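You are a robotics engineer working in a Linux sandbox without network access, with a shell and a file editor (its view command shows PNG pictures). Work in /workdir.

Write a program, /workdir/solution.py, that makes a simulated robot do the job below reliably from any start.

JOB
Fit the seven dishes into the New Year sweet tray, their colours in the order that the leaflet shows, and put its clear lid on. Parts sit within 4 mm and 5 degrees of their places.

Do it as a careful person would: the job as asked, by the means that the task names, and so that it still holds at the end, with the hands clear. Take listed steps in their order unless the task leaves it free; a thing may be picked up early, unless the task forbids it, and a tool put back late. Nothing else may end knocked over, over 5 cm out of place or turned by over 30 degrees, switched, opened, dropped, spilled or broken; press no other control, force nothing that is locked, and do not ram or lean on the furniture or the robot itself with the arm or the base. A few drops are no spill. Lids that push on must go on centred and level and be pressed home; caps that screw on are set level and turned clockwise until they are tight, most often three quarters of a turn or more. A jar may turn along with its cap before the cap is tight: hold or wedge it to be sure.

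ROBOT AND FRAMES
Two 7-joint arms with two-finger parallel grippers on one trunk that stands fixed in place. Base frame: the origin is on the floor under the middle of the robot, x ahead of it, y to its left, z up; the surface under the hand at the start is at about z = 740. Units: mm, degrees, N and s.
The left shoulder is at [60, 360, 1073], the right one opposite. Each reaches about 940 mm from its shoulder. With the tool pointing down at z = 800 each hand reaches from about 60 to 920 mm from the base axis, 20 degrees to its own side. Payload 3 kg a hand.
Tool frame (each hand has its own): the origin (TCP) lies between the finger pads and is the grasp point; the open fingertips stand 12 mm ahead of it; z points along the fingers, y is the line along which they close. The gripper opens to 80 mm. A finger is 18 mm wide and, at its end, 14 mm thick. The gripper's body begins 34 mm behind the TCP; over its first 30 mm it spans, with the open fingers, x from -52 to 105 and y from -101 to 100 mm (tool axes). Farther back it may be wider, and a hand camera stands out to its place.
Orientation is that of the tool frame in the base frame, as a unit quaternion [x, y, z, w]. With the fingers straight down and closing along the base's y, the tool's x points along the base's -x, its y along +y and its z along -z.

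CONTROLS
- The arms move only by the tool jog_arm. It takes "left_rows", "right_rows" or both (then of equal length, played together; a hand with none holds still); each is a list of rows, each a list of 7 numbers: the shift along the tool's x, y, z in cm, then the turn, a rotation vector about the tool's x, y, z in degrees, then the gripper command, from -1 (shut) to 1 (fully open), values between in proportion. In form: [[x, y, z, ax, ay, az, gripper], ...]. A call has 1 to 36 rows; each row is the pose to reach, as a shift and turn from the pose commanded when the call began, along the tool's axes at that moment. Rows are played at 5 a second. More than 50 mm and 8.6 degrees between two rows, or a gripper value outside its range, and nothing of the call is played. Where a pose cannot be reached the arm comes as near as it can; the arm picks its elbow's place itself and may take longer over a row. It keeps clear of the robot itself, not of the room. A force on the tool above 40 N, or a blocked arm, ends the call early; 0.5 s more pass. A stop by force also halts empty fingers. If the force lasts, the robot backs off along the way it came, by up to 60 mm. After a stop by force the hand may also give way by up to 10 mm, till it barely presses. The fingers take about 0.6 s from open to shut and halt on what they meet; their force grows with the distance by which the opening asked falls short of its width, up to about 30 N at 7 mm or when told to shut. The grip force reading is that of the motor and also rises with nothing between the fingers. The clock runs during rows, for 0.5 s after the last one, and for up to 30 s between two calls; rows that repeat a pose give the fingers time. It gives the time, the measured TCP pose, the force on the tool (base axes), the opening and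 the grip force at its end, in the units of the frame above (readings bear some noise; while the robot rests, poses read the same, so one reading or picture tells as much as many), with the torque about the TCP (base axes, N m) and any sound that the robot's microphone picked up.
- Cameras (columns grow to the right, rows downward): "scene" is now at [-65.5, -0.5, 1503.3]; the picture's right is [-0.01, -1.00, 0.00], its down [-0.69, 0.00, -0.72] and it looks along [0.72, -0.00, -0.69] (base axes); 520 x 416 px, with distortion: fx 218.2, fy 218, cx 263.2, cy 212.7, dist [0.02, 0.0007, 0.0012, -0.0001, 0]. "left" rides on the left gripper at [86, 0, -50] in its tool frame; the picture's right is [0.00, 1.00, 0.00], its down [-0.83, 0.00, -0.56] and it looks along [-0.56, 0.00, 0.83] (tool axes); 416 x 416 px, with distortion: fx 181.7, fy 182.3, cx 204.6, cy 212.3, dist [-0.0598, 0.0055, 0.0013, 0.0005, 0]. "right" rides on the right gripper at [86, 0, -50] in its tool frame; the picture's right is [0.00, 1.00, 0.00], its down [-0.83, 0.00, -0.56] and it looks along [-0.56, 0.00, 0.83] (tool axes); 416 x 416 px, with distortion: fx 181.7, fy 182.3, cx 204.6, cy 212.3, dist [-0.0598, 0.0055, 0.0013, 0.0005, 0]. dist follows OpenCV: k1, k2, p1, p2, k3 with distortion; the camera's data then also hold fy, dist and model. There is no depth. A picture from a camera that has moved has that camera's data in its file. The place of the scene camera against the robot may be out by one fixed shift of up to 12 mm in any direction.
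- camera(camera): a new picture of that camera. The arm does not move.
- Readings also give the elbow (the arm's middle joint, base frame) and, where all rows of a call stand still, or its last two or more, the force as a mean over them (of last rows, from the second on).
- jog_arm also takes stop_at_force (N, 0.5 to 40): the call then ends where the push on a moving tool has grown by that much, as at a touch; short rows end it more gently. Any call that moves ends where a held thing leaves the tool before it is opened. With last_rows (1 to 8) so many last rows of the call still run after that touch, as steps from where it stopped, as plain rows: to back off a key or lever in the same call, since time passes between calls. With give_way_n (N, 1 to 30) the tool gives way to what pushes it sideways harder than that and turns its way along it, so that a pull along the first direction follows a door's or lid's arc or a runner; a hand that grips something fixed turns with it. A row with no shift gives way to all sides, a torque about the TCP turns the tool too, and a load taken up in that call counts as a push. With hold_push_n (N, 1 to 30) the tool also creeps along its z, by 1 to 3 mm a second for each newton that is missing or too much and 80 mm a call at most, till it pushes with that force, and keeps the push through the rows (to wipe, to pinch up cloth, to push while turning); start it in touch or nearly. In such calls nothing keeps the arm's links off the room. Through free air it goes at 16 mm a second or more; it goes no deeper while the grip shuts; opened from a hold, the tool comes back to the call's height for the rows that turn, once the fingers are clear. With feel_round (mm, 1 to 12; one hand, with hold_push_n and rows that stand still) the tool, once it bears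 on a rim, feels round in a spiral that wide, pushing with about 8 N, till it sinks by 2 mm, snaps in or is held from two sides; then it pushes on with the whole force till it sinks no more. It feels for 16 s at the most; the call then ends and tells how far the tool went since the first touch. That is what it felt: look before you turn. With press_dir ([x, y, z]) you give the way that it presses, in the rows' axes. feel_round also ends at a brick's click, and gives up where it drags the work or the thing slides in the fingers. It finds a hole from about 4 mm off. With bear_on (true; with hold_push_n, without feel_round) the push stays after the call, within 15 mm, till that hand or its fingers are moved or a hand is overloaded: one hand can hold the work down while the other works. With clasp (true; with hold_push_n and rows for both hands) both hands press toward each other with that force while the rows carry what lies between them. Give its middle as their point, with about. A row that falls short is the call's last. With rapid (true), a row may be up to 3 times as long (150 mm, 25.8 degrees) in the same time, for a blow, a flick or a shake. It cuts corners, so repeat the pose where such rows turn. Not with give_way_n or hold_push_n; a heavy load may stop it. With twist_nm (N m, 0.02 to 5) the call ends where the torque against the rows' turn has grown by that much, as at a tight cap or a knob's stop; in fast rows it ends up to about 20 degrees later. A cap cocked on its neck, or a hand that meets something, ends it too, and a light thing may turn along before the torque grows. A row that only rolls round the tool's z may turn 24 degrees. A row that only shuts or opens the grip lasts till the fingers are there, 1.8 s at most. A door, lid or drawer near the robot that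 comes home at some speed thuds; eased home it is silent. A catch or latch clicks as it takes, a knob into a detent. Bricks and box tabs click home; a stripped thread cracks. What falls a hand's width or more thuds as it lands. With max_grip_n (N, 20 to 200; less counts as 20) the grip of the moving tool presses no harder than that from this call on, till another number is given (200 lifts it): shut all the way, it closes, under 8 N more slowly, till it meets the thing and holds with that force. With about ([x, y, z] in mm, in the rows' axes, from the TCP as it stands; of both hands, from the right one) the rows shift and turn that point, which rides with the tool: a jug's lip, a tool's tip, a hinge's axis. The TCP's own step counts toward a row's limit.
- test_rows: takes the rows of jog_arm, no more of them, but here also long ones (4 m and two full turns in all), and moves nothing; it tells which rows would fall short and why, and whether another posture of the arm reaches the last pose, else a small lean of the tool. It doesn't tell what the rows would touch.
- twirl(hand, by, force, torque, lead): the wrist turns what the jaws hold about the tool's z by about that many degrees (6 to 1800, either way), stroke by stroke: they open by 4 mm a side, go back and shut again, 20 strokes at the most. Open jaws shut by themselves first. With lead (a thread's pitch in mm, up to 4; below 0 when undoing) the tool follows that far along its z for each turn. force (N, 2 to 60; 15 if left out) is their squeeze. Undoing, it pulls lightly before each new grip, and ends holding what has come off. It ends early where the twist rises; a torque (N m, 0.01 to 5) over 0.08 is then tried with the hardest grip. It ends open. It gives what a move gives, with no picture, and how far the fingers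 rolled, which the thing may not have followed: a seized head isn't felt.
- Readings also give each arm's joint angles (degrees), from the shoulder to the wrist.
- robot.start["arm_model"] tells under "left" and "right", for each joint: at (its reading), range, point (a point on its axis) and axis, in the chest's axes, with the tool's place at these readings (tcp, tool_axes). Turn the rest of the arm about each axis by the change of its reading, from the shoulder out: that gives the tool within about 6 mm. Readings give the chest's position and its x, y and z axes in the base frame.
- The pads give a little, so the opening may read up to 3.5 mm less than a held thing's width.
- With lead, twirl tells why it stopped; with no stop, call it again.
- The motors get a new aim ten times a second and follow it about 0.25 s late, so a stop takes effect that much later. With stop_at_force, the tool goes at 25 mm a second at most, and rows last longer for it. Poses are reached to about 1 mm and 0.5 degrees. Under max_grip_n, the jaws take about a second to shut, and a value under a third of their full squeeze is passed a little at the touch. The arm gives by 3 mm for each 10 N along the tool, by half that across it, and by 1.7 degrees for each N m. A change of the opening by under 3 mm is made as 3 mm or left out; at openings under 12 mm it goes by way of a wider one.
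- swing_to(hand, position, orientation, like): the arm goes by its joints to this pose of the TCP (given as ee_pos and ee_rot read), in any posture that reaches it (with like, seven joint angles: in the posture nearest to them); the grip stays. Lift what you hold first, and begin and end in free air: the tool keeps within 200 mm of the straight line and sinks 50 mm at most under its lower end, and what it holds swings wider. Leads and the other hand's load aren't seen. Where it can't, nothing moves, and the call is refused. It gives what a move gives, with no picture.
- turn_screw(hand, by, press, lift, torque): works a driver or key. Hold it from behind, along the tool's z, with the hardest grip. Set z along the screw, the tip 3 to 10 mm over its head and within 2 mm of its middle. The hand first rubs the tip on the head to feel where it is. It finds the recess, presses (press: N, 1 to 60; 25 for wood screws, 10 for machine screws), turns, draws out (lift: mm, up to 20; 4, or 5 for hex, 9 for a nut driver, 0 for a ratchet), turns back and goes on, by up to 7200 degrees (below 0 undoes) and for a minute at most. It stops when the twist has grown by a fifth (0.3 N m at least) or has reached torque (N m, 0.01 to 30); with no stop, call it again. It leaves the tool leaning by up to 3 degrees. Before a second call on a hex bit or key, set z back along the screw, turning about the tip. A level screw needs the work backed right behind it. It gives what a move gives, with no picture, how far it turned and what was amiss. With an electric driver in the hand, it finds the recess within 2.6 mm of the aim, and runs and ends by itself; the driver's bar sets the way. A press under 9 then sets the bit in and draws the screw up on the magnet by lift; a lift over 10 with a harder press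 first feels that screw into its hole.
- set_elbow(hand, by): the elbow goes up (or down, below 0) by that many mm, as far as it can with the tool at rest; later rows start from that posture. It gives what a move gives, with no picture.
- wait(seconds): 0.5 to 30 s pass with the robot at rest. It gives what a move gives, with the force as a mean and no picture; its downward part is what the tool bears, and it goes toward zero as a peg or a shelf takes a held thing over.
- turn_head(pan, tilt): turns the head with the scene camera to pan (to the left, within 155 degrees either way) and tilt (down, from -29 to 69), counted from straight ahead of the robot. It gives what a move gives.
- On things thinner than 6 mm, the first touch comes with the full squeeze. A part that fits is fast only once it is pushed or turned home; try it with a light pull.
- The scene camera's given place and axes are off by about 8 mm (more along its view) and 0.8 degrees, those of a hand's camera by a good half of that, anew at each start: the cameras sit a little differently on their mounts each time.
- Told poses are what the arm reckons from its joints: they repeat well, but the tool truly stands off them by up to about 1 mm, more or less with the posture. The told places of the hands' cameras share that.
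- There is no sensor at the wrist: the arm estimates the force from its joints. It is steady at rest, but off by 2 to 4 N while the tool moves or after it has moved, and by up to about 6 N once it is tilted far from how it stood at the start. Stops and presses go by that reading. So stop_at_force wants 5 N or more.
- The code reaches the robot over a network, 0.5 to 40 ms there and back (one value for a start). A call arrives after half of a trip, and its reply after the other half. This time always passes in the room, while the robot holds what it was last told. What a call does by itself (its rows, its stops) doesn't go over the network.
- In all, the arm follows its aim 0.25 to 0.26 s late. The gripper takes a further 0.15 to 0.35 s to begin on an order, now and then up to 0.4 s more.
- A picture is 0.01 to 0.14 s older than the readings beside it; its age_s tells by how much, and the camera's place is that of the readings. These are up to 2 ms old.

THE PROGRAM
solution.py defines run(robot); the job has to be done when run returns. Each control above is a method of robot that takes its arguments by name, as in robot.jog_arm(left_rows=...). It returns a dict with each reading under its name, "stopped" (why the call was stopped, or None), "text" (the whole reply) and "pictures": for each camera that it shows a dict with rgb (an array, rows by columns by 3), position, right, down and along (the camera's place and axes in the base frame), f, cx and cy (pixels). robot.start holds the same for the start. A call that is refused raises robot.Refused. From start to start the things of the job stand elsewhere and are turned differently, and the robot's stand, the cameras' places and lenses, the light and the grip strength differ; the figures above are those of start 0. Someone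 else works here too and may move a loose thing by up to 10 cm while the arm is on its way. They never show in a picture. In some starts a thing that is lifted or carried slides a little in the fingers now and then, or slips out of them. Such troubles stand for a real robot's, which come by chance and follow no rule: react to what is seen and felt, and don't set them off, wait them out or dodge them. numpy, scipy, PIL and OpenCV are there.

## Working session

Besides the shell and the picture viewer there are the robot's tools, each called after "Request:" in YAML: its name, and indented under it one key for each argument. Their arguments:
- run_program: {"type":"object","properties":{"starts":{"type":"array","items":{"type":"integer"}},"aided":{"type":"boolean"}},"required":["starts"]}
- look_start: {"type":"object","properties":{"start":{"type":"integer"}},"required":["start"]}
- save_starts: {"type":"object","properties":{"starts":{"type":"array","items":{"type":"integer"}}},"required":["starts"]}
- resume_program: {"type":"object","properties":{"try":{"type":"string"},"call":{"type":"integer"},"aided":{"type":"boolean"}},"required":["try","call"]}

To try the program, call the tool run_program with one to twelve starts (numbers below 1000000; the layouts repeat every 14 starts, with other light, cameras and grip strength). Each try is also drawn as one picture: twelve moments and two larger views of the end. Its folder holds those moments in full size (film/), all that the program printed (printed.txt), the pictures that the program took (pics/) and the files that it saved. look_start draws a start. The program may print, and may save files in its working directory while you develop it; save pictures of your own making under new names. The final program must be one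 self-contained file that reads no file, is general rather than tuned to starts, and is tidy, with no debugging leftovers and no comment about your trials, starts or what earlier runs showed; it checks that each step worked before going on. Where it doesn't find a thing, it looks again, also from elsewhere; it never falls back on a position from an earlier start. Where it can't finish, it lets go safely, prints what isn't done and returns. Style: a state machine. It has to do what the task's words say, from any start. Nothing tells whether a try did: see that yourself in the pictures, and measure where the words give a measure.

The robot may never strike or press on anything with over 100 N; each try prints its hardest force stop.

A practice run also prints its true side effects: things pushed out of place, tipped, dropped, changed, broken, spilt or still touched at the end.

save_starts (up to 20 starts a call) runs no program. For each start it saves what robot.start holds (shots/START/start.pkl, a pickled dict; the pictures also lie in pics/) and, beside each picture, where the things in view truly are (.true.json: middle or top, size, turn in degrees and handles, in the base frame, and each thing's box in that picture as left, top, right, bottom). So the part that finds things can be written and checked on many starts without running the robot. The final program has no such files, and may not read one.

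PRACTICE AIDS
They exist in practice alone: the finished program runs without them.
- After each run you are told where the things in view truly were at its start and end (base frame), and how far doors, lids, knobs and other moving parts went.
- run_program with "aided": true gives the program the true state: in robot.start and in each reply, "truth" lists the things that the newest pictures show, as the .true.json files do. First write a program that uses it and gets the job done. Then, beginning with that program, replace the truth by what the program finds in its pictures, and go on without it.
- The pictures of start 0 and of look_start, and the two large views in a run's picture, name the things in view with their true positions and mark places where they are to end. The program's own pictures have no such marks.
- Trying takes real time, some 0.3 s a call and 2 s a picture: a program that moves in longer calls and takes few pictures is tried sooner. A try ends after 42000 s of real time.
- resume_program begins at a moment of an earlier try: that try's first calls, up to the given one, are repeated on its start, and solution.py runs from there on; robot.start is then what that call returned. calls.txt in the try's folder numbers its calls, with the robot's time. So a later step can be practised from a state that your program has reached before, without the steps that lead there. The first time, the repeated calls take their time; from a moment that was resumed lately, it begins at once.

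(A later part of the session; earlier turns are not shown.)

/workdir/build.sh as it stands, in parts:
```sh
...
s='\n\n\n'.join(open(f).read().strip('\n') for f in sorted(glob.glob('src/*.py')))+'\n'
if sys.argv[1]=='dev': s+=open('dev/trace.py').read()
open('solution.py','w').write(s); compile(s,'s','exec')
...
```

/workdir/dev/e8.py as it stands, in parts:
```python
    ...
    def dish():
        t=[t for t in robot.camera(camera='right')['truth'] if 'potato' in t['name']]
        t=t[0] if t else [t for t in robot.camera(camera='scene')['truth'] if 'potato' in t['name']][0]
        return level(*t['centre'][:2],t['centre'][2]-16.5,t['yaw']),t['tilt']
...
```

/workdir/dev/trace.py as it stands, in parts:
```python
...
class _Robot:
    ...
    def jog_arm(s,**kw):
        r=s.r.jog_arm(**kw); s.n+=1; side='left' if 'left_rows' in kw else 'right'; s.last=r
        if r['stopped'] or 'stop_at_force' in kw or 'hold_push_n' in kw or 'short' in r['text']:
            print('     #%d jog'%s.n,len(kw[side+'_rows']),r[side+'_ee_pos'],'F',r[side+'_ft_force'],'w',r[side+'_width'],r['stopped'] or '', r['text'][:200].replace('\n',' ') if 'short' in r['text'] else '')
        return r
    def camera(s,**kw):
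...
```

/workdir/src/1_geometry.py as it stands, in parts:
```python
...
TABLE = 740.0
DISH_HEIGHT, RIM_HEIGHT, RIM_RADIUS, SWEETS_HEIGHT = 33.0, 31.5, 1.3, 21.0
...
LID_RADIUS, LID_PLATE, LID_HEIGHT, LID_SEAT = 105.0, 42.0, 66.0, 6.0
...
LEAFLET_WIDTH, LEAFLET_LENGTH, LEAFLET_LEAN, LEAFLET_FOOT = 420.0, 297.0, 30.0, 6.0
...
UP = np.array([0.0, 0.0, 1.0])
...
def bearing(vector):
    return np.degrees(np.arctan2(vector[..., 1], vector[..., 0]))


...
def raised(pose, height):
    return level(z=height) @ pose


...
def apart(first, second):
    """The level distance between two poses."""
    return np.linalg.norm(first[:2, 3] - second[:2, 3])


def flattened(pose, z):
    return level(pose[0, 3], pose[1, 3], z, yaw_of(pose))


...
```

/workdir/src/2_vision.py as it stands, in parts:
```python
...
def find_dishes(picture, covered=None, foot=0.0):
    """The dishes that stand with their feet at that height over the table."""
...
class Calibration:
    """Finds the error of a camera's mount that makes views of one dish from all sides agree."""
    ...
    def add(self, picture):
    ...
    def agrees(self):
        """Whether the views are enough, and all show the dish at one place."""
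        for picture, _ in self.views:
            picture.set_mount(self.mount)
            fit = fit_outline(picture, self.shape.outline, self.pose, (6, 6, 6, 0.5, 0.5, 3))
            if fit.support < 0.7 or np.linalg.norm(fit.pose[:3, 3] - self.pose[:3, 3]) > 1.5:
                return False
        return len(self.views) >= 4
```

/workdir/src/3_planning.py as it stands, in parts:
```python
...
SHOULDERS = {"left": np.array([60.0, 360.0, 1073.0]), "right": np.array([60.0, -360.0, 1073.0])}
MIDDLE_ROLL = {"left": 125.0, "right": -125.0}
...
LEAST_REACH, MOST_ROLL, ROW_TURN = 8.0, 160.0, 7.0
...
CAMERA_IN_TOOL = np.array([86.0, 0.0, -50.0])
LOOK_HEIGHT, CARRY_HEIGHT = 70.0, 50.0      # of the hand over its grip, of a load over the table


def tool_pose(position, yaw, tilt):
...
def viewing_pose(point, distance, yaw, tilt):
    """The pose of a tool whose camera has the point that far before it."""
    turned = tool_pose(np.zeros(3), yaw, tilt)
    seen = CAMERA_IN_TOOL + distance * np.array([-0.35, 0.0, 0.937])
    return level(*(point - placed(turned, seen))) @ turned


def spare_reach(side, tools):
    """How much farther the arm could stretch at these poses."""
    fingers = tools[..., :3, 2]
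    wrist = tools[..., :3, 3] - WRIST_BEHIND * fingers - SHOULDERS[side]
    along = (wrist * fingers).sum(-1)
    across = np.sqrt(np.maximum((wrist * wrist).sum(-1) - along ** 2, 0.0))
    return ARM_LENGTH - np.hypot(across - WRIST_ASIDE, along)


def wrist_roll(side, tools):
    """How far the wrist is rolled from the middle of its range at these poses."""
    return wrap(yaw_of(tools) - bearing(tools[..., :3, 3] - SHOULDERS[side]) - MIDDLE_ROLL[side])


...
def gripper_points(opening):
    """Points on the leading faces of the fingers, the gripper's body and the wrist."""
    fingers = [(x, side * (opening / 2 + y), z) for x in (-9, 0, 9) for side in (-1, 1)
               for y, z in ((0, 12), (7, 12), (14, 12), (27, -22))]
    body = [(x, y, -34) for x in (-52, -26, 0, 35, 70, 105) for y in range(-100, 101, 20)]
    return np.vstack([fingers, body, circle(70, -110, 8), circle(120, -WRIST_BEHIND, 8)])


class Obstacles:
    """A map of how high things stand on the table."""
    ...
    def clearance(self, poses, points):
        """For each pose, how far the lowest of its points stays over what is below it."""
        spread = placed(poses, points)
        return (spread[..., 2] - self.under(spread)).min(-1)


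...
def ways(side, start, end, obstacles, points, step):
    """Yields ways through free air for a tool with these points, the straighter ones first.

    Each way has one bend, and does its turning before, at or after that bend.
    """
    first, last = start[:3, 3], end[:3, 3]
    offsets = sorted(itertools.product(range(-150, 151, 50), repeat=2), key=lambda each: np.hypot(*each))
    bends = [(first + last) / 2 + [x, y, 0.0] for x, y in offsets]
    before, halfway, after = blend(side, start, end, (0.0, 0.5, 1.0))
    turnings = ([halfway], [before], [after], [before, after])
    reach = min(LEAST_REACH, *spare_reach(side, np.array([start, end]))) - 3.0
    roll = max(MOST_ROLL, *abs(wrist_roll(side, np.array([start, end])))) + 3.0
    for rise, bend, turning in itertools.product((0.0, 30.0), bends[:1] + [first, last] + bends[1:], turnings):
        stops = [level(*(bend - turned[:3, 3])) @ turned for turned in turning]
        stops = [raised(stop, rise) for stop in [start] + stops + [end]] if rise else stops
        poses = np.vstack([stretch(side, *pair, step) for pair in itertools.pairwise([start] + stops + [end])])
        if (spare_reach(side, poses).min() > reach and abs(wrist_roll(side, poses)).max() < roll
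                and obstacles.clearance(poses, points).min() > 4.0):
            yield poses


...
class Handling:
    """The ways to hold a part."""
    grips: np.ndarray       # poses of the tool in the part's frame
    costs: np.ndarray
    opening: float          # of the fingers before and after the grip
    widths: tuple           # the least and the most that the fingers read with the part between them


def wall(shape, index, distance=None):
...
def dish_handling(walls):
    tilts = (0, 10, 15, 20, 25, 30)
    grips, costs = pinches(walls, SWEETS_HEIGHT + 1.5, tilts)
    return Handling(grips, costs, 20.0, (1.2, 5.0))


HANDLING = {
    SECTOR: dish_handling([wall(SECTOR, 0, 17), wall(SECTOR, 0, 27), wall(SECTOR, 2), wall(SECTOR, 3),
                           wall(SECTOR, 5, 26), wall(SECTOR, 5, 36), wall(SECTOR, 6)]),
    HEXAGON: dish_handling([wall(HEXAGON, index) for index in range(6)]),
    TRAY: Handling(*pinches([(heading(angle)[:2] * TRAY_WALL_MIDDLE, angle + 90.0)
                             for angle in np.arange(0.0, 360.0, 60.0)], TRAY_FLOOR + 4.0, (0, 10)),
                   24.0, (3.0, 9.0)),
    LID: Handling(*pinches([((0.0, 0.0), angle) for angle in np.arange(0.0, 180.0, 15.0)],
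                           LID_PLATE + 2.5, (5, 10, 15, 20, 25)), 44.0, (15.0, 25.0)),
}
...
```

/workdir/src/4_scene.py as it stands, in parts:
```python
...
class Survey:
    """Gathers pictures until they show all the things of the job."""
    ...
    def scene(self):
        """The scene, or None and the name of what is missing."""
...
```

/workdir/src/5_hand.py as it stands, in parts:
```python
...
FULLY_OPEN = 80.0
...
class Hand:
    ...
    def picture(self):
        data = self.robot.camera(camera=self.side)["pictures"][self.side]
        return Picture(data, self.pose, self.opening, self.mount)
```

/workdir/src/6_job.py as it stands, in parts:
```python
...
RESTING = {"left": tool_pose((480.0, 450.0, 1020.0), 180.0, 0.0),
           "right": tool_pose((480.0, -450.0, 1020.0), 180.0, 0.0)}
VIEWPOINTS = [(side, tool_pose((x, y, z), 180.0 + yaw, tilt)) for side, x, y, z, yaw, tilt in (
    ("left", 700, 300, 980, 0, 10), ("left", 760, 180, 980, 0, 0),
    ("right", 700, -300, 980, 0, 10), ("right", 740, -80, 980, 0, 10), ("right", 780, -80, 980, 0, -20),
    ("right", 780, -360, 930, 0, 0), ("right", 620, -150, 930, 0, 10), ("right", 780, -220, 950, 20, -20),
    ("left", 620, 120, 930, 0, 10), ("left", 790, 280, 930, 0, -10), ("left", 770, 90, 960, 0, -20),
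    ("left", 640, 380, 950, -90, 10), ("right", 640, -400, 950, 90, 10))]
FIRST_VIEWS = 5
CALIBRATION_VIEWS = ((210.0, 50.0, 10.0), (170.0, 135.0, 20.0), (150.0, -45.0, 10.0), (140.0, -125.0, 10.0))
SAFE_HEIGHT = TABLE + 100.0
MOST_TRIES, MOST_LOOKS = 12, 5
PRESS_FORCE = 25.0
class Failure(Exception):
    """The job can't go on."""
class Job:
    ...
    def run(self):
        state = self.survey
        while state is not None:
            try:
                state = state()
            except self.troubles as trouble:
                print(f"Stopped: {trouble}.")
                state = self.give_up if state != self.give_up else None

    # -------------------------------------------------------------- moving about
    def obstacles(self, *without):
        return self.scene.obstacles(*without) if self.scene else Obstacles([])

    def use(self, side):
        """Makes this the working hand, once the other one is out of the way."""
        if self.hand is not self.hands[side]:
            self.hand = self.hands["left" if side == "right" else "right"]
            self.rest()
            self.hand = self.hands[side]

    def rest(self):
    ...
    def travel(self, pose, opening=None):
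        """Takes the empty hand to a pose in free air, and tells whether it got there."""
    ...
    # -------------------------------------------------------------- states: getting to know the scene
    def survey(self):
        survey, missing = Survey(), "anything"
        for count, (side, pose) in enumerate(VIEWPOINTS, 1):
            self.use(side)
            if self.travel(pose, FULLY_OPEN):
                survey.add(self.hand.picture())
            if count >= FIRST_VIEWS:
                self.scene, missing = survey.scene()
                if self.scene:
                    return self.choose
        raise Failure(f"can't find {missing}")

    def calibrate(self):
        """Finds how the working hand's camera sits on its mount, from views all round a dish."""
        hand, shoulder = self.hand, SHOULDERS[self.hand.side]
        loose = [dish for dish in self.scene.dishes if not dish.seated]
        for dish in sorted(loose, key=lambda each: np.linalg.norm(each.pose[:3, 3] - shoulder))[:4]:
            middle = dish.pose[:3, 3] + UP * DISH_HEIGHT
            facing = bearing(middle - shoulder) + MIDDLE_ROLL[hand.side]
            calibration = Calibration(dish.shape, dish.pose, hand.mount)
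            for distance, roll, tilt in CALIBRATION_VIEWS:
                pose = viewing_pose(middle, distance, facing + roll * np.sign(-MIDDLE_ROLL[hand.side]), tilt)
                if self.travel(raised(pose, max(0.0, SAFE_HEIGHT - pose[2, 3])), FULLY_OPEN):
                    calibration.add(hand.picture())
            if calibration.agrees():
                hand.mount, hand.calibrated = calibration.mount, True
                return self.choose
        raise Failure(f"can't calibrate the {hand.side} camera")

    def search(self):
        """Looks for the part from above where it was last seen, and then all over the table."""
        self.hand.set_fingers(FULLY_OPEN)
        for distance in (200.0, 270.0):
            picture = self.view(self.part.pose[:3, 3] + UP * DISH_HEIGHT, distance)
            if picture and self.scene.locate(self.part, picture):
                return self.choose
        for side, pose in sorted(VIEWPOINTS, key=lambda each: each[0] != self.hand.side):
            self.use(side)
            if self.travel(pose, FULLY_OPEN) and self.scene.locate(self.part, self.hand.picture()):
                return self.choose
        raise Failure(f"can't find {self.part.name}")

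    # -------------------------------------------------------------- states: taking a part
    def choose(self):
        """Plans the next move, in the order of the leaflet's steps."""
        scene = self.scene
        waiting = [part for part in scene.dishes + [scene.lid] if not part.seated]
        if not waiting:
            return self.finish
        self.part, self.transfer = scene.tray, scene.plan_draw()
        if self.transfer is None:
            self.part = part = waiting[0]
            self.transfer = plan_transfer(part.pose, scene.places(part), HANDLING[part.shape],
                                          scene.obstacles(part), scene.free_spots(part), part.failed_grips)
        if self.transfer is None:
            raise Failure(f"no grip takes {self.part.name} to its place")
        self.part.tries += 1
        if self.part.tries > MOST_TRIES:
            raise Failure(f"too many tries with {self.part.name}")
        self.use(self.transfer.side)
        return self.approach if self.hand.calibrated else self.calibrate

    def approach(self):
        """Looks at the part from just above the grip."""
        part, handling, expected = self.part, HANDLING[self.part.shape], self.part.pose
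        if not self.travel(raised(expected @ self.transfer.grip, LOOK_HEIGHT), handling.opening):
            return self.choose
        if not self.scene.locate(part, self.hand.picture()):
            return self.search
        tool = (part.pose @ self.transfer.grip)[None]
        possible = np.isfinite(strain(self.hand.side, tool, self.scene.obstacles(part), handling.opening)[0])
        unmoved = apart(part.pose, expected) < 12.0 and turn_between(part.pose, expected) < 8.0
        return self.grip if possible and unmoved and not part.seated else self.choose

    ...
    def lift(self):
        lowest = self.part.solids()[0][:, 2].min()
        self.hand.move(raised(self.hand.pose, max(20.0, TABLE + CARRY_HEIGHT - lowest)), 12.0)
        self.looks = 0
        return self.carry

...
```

```bash
cd /workdir && python - <<'E'
import re
def sub(f,a,b):
    s=open(f).read(); assert s.count(a)==1,(f,a,s.count(a)); open(f,'w').write(s.replace(a,b))
V,P,S,H,J='src/2_vision.py','src/3_planning.py','src/4_scene.py','src/5_hand.py','src/6_job.py'
sub(V,"if fit.support < 0.7 or np.linalg.norm(fit.pose[:3, 3] - self.pose[:3, 3]) > 1.5:","if fit.support < 0.7 or apart(fit.pose, self.pose) > 1.3 or abs(fit.pose[2, 3] - TABLE) > 3.0:")
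sub(P,"""    reach = min(LEAST_REACH, *spare_reach(side, np.array([start, end]))) - 3.0
    roll = max(MOST_ROLL, *abs(wrist_roll(side, np.array([start, end])))) + 3.0
""","""    reach = min(LEAST_REACH, spare_reach(side, start)) - 3.0
    roll = max(MOST_ROLL, abs(wrist_roll(side, start))) + 3.0
    if spare_reach(side, end) < reach or abs(wrist_roll(side, end)) > roll:
        return
""")
sub(P,"""LOOK_HEIGHT, CARRY_HEIGHT = 70.0, 50.0      # of the hand over its grip, of a load over the table
""","""LOOK_HEIGHT = 70.0                  # of the hand over its grip
""")
sub(P,"""    widths: tuple           # the least and the most that the fingers read with the part between them
""","""    widths: tuple           # the least and the most that the fingers read with the part between them
    carried_at: float       # the height of its foot on the way
""")
sub(P,"20.0, (1.2, 5.0))","20.0, (1.2, 5.0), TABLE + 50.0)")
sub(P,"24.0, (3.0, 9.0)),","24.0, (3.0, 9.0), TABLE),")
sub(P,"44.0, (15.0, 25.0)),","44.0, (15.0, 25.0), TABLE + 58.0),")
s=open(J).read()
s=s.replace("TABLE + CARRY_HEIGHT","self.handling.carried_at")
s=s.replace("HANDLING[self.part.shape]","self.handling")
s=s.replace("""    # -------------------------------------------------------------- moving about
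    def obstacles(self, *without):
        return self.scene.obstacles(*without) if self.scene else Obstacles([])
""","""    @property
    def handling(self):
        return HANDLING[self.part.shape]

    # -------------------------------------------------------------- moving about
    def obstacles(self):
        return self.scene.obstacles() if self.scene else UNSEEN_TABLE
""")
i,j=s.index("    def survey(self):"),s.index("    def search(self):")
s=s[:i]+'''    def calibrate(self):
        """Finds how a hand's camera sits on its mount, from views all round a dish."""
        waiting = [side for side in ("right", "left") if not self.hands[side].calibrated]
        if not waiting:
            return self.survey
        side = waiting[0]
        self.use(side)
        for pose in (pose for own, pose in VIEWPOINTS if own == side):
            sightings = find_dishes(self.hand.picture()) if self.travel(pose, FULLY_OPEN) else []
            sightings.sort(key=lambda each: np.linalg.norm(each.pose[:3, 3] - SHOULDERS[side]))
            for sighting in [each for each in sightings if each.quality > 0.55][:2]:
                calibration = Calibration(sighting.shape, flattened(sighting.pose, TABLE))
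                for view in views_round(side, sighting.pose[:3, 3] + UP * DISH_HEIGHT):
                    if self.travel(view):
                        calibration.add(self.hand.picture())
                if calibration.agrees():
                    self.hand.mount, self.hand.calibrated = calibration.mount, True
                    return self.calibrate
        raise Failure(f"can't calibrate the {side} camera")

    def survey(self):
        """Looks over the table from more and more places, until all the things are found."""
        survey, missing = Survey(), "anything"
        for count, (side, pose) in enumerate(VIEWPOINTS, 1):
            self.use(side)
            if self.travel(pose, FULLY_OPEN):
                survey.add(self.hand.picture())
            if count >= FIRST_VIEWS:
                self.scene, missing = survey.scene()
                if self.scene:
                    return self.choose
        raise Failure(f"can't find {missing}")

'''+s[j:]
s=s.replace("return self.approach if self.hand.calibrated else self.calibrate","return self.approach")
s=s.replace("        state = self.survey\n","        state = self.calibrate\n")
s=s.replace('''CALIBRATION_VIEWS = ((210.0, 50.0, 10.0), (170.0, 135.0, 20.0), (150.0, -45.0, 10.0), (140.0, -125.0, 10.0))
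SAFE_HEIGHT = TABLE + 100.0
''','''UNSEEN_TABLE = Obstacles([np.array([(x, y, TABLE + height) for x in (front, 1390.0) for y in (-890.0, 890.0)])
                          for front, height in ((400.0, LID_HEIGHT), (910.0, LEAFLET_LENGTH))])
''')
open(J,'w').write(s)
sub(P,'''def spare_reach(side''','''def views_round(side, point):
    """Viewing poses on four sides of a point, at different distances."""
    facing = bearing(point - SHOULDERS[side]) + MIDDLE_ROLL[side]
    for distance, roll, tilt in ((200, 50, 10), (170, 135, 20), (150, -45, 10), (140, -125, 10)):
        pose = viewing_pose(point, distance, facing - roll * np.sign(MIDDLE_ROLL[side]), tilt)
        yield raised(pose, max(0.0, SAFE_HEIGHT - pose[2, 3]))


def spare_reach(side''')
sub(P,'''# of the hand over its grip
''','''# of the hand over its grip
SAFE_HEIGHT = TABLE + 100.0         # at which the empty hand travels
''')
s=open('dev/trace.py').read()
s=s.replace("r['text'][:200].replace('\\n',' ') if 'short' in r['text'] else ''","' '.join(l for l in r['text'].split('\\n') if 'short' in l)[:160]")
open('dev/trace.py','w').write(s)
E
./build.sh dev; cd dev; python - <<'E'
from lib import *
for side,p in VIEWPOINTS+list(RESTING.items()): print(side,p[:3,3],'%.0f %.0f %.0f'%(spare_reach(side,p),wrist_roll(side,p),UNSEEN_TABLE.clearance(p,gripper_points(80))))
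E
```

```text
left [700. 300. 980.] 114 60 161
left [760. 180. 980.] 74 69 162
right [ 700. -300.  980.] 114 -60 161
right [740. -80. 980.] 26 -77 161
right [780. -80. 980.] 91 -76 160
right [ 780. -360.  930.] 84 -55 112
right [ 620. -150.  930.] 169 -76 111
right [ 780. -220.  950.] 137 -46 130
left [620. 120. 930.] 159 78 111
left [790. 280. 930.] 106 61 111
left [770.  90. 960.] 107 76 140
left [640. 380. 950.] 220 -37 131
right [ 640. -400.  950.] 221 39 131
left [ 480.  450. 1020.] 345 43 202
right [ 480. -450. 1020.] 345 -43 202
```

Request:
run_program:
  starts: [5,8]
  aided: true

```text
start 5: the program ran to its end; ended at 484 s after 239 calls; force stops 0; side effects: none; picture: runs/017_start5/film.png
truly, at the start (base frame, mm): lacquer sweet tray middle [809.0, -89.0, 751.0], turned -96.0 degrees; melon seed dish middle [722.0, 136.0, 756.0], turned -72.0 degrees; candied ginger dish middle [842.0, 262.0, 756.0], turned 82.0 degrees; sweet potato dish middle [614.0, -210.0, 756.0], turned -167.0 degrees; candied kumquat dish middle [908.0, 121.0, 756.0], turned -80.0 degrees; winter melon dish middle [688.0, 281.0, 756.0], turned 76.0 degrees; candied coconut dish middle [631.0, -40.0, 756.0], turned -12.0 degrees; tamarind dish middle [599.0, -349.0, 756.0], turned -95.0 degrees; clear tray lid middle [821.0, -348.0, 773.0], turned -83.0 degrees
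truly, at the end (base frame, mm): lacquer sweet tray middle [766.0, -98.0, 751.0], turned -115.0 degrees; melon seed dish middle [740.0, -157.0, 765.0], turned -114.0 degrees; candied ginger dish middle [804.0, -150.0, 765.0], turned -54.0 degrees; sweet potato dish middle [831.0, -91.0, 765.0], turned 6.0 degrees; candied kumquat dish middle [794.0, -40.0, 765.0], turned 66.0 degrees; winter melon dish middle [730.0, -46.0, 765.0], turned 126.0 degrees; candied coconut dish middle [703.0, -104.0, 765.0], turned -175.0 degrees; tamarind dish middle [767.0, -99.0, 765.0], turned -115.0 degrees; clear tray lid middle [767.0, -98.0, 782.0], turned -78.0 degrees
 20.3  
#209 grip>lift w2.3 
#211 carry>align w2.3 
     held: slip [0.3 0.8 0.1] [-0.5  0.9 -0.3] sup 0.83
     tray sup 0.70 view 0.66 n475 (765.7 -98.2 740.6 y-114.3 t0.1)
     tray sup 0.70 view 0.67 n475 (765.7 -98.2 740.6 y-114.3 t0.1)
     tray sup 0.70 view 0.67 n475 (765.7 -98.2 740.6 y-114.3 t0.1)
     tray sup 0.28 view 0.42 n305 (836.8 -86.2 740.8 y-114.0 t0.0)
#212 align>lower (700.9 -104.2 790.4 y-174.2 t1.0) TRUE coco [702.0, -104.0] y-174.0 t0 z790.0 tray(765.7 -98.2 740.0 y-114.3 t0.0) TRUE swee [766.0, -98.0] y-115.0 t0 z740.0 rel(1.1 -0.5 41.4 y0.1 t1.0) 
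     #214 jog 7 [675.2, -92.6, 803.3] F [0.7, 0.8, -0.3] w 2.3  
     #215 jog 21 [674.6, -92.2, 786.0] F [-2.4, 2.1, 2.7] w 2.3  
#215 lower>let_go (702.0 -104.3 749.8 y-174.4 t0.5) 
#219 check>choose (702.0 -104.5 748.9 y-174.7 t1.3) TRUE coco [703.0, -104.0] y-175.0 t0 z749.0 tray(765.9 -98.2 740.0 y-114.2 t0.0) TRUE swee [766.0, -98.0] y-115.0 t0 z740.0 rel(0.2 -0.2 -0.1 y-0.5 t1.3) SEATED 
#219 choose>approach the lid right final tilt 15 m87/87 roll 94/80 cost 0.3 goal (765.9 -98.2 746.0 y5.8 t0.0) 
#221 approach>choose (729.6 -322.6 740.0 y0.0 t0.0) TRUE tray [729.0, -322.0] y-83.0 t0 z740.0 
#221 choose>approach the lid right final tilt 15 m173/87 roll 92/80 cost 0.3 goal (765.9 -98.2 746.0 y5.8 t0.0) 
#223 approach>grip (728.8 -322.2 740.0 y0.0 t0.0) TRUE tray [729.0, -322.0] y-83.0 t0 z740.0 
     #225 jog 9 [726.2, -321.4, 798.4] F [0.1, -0.3, 0.4] w 44.5  
#226 grip>lift w21.4 
#228 carry>align w21.4 
     held: slip [-0.  0.  0.] [0.  1.3 0. ] sup 1.00
#229 align>lower (767.9 -98.2 797.7 y5.7 t1.7) TRUE tray [766.0, -97.0] y-78.0 t0 z797.0 tray(766.7 -98.5 740.0 y-114.3 t0.0) TRUE swee [766.0, -98.0] y-115.0 t0 z740.0 rel(-0.7 1.0 51.7 y119.9 t1.7) 
     #231 jog 10 [764.0, -97.2, 822.3] F [0.3, 1.0, -2.5] w 21.4  
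     #232 jog 21 [764.1, -97.4, 807.5] F [-0.7, -0.2, 0.2] w 21.4 stopped in row 18 (right hand): the force on the tool changed by as much as was asked; the commanded pose now lies on the row's line, as far along as the tool got 
     #233 jog 15 [765.2, -96.9, 807.3] F [-8.2, -5.4, 23.7] w 21.4  
#233 lower>let_go (768.7 -98.2 748.9 y5.8 t0.6) 
#237 check>choose (767.5 -98.0 748.9 y5.8 t0.0) TRUE tray [767.0, -98.0] y-78.0 t0 z749.0 tray(766.3 -98.6 740.0 y-114.3 t0.0) TRUE swee [766.0, -98.0] y-115.0 t0 z740.0 rel(-1.0 0.8 2.9 y120.1 t0.0) SEATED 
#237 choose>finish  
The seven dishes sit in the tray in the leaflet's order, and the lid is on.
#239 finish>None

start 8: the program ran to its end; ended at 501 s after 248 calls; force stops 0; side effects: none; picture: runs/017_start8/film.png
truly, at the start (base frame, mm): lacquer sweet tray middle [799.0, -45.0, 751.0], turned -92.0 degrees; melon seed dish middle [697.0, 161.0, 756.0], turned -83.0 degrees; candied ginger dish middle [872.0, 270.0, 756.0], turned 81.0 degrees; sweet potato dish middle [600.0, -192.0, 756.0], turned -154.0 degrees; candied kumquat dish middle [831.0, 140.0, 756.0], turned -126.0 degrees; winter melon dish middle [727.0, 279.0, 756.0], turned 114.0 degrees; candied coconut dish middle [623.0, 16.0, 756.0], turned 4.0 degrees; tamarind dish middle [600.0, -375.0, 756.0], turned -84.0 degrees; clear tray lid middle [815.0, -337.0, 773.0], turned -97.0 degrees
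truly, at the end (base frame, mm): lacquer sweet tray middle [757.0, -56.0, 751.0], turned -72.0 degrees; melon seed dish middle [778.0, -117.0, 765.0], turned -71.0 degrees; candied ginger dish middle [820.0, -69.0, 765.0], turned -11.0 degrees; sweet potato dish middle [801.0, -9.0, 765.0], turned 48.0 degrees; candied kumquat dish middle [736.0, 4.0, 765.0], turned 108.0 degrees; winter melon dish middle [695.0, -43.0, 765.0], turned 168.0 degrees; candied coconut dish middle [715.0, -104.0, 765.0], turned -132.0 degrees; tamarind dish middle [757.0, -56.0, 765.0], turned -71.0 degrees; clear tray lid middle [757.0, -57.0, 782.0], turned -106.0 degrees
ew 0.92 n723 (756.7 -56.6 740.5 y-71.3 t0.1)
     tray sup 0.65 view 0.92 n722 (756.7 -56.6 740.5 y-71.2 t0.1)
     tray sup 0.65 view 0.92 n722 (756.7 -56.6 740.5 y-71.2 t0.1)
     tray sup 0.66 view 0.92 n723 (756.7 -56.6 740.5 y-71.3 t0.1)
#230 check>choose (758.7 -55.2 749.4 y-11.6 t0.0) TRUE tray [758.0, -55.0] y-108.0 t0 z749.0 tray(756.7 -56.6 740.0 y-71.3 t0.0) TRUE swee [757.0, -56.0] y-72.0 t0 z740.0 rel(-0.7 2.4 3.4 y59.7 t0.0) 
#230 choose>approach the lid right final tilt 15 m92/94 roll 120/120 cost 0.6 goal (756.7 -56.6 746.0 y-11.3 t0.0) 
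     tray sup 0.74 view 0.95 n753 (756.9 -56.2 740.7 y-71.5 t0.1)
     tray sup 0.74 view 0.95 n753 (756.9 -56.2 740.7 y-71.5 t0.1)
     tray sup 0.73 view 0.95 n754 (756.9 -56.2 740.7 y-71.5 t0.1)
     tray sup 0.73 view 0.95 n754 (756.9 -56.2 740.7 y-71.5 t0.1)
#232 approach>grip (758.6 -53.7 749.4 y-11.6 t0.0) TRUE tray [758.0, -55.0] y-108.0 t0 z749.0 
     #234 jog 9 [756.0, -54.5, 807.9] F [-1.1, -1.2, -0.1] w 44.5  
#235 grip>lift w21.4 
#237 carry>align w21.4 
     held: slip [-0.1 -0.7 -0.1] [ 0.2 -0.7 -0.1] sup 1.00
     tray sup 0.62 view 0.94 n741 (757.1 -56.0 740.6 y-71.2 t0.1)
     tray sup 0.63 view 0.94 n741 (757.1 -56.0 740.6 y-71.2 t0.1)
     tray sup 0.63 view 0.94 n741 (757.1 -56.0 740.6 y-71.2 t0.1)
#238 align>lower (756.0 -55.5 797.9 y-11.1 t1.0) TRUE tray [756.0, -57.0] y-107.0 t0 z796.0 tray(757.1 -56.0 740.0 y-71.2 t0.0) TRUE swee [757.0, -56.0] y-72.0 t0 z740.0 rel(-0.8 -0.8 51.9 y60.1 t1.0) 
     #240 jog 10 [754.3, -57.7, 822.4] F [-0.2, -1.0, -3.0] w 21.4  
     #241 jog 21 [754.7, -57.2, 807.9] F [-1.9, -1.1, -0.8] w 21.4 stopped in row 20 (right hand): the force on the tool changed by as much as was asked; the commanded pose now lies on the row's line, as far along as the tool got 
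     #242 jog 15 [756.0, -57.0, 804.3] F [-5.3, -2.9, 23.8] w 21.8  
#242 lower>let_go (759.3 -55.0 746.0 y-11.3 t0.8) 
     tray sup 0.68 view 0.90 n707 (756.9 -56.0 740.8 y-71.4 t0.1)
     tray sup 0.69 view 0.90 n703 (756.9 -56.0 740.8 y-71.4 t0.1)
     tray sup 0.68 view 0.90 n706 (756.9 -56.0 740.8 y-71.4 t0.1)
     tray sup 0.68 view 0.90 n708 (756.9 -56.0 740.8 y-71.4 t0.1)
#246 check>choose (756.2 -56.5 746.1 y-11.3 t0.0) TRUE tray [757.0, -57.0] y-106.0 t0 z749.0 tray(756.9 -56.0 740.0 y-71.4 t0.0) TRUE swee [757.0, -56.0] y-72.0 t0 z740.0 rel(0.3 -0.7 0.1 y60.1 t0.0) SEATED 
#246 choose>finish  
The seven dishes sit in the tray in the leaflet's order, and the lid is on.
#248 finish>None
```

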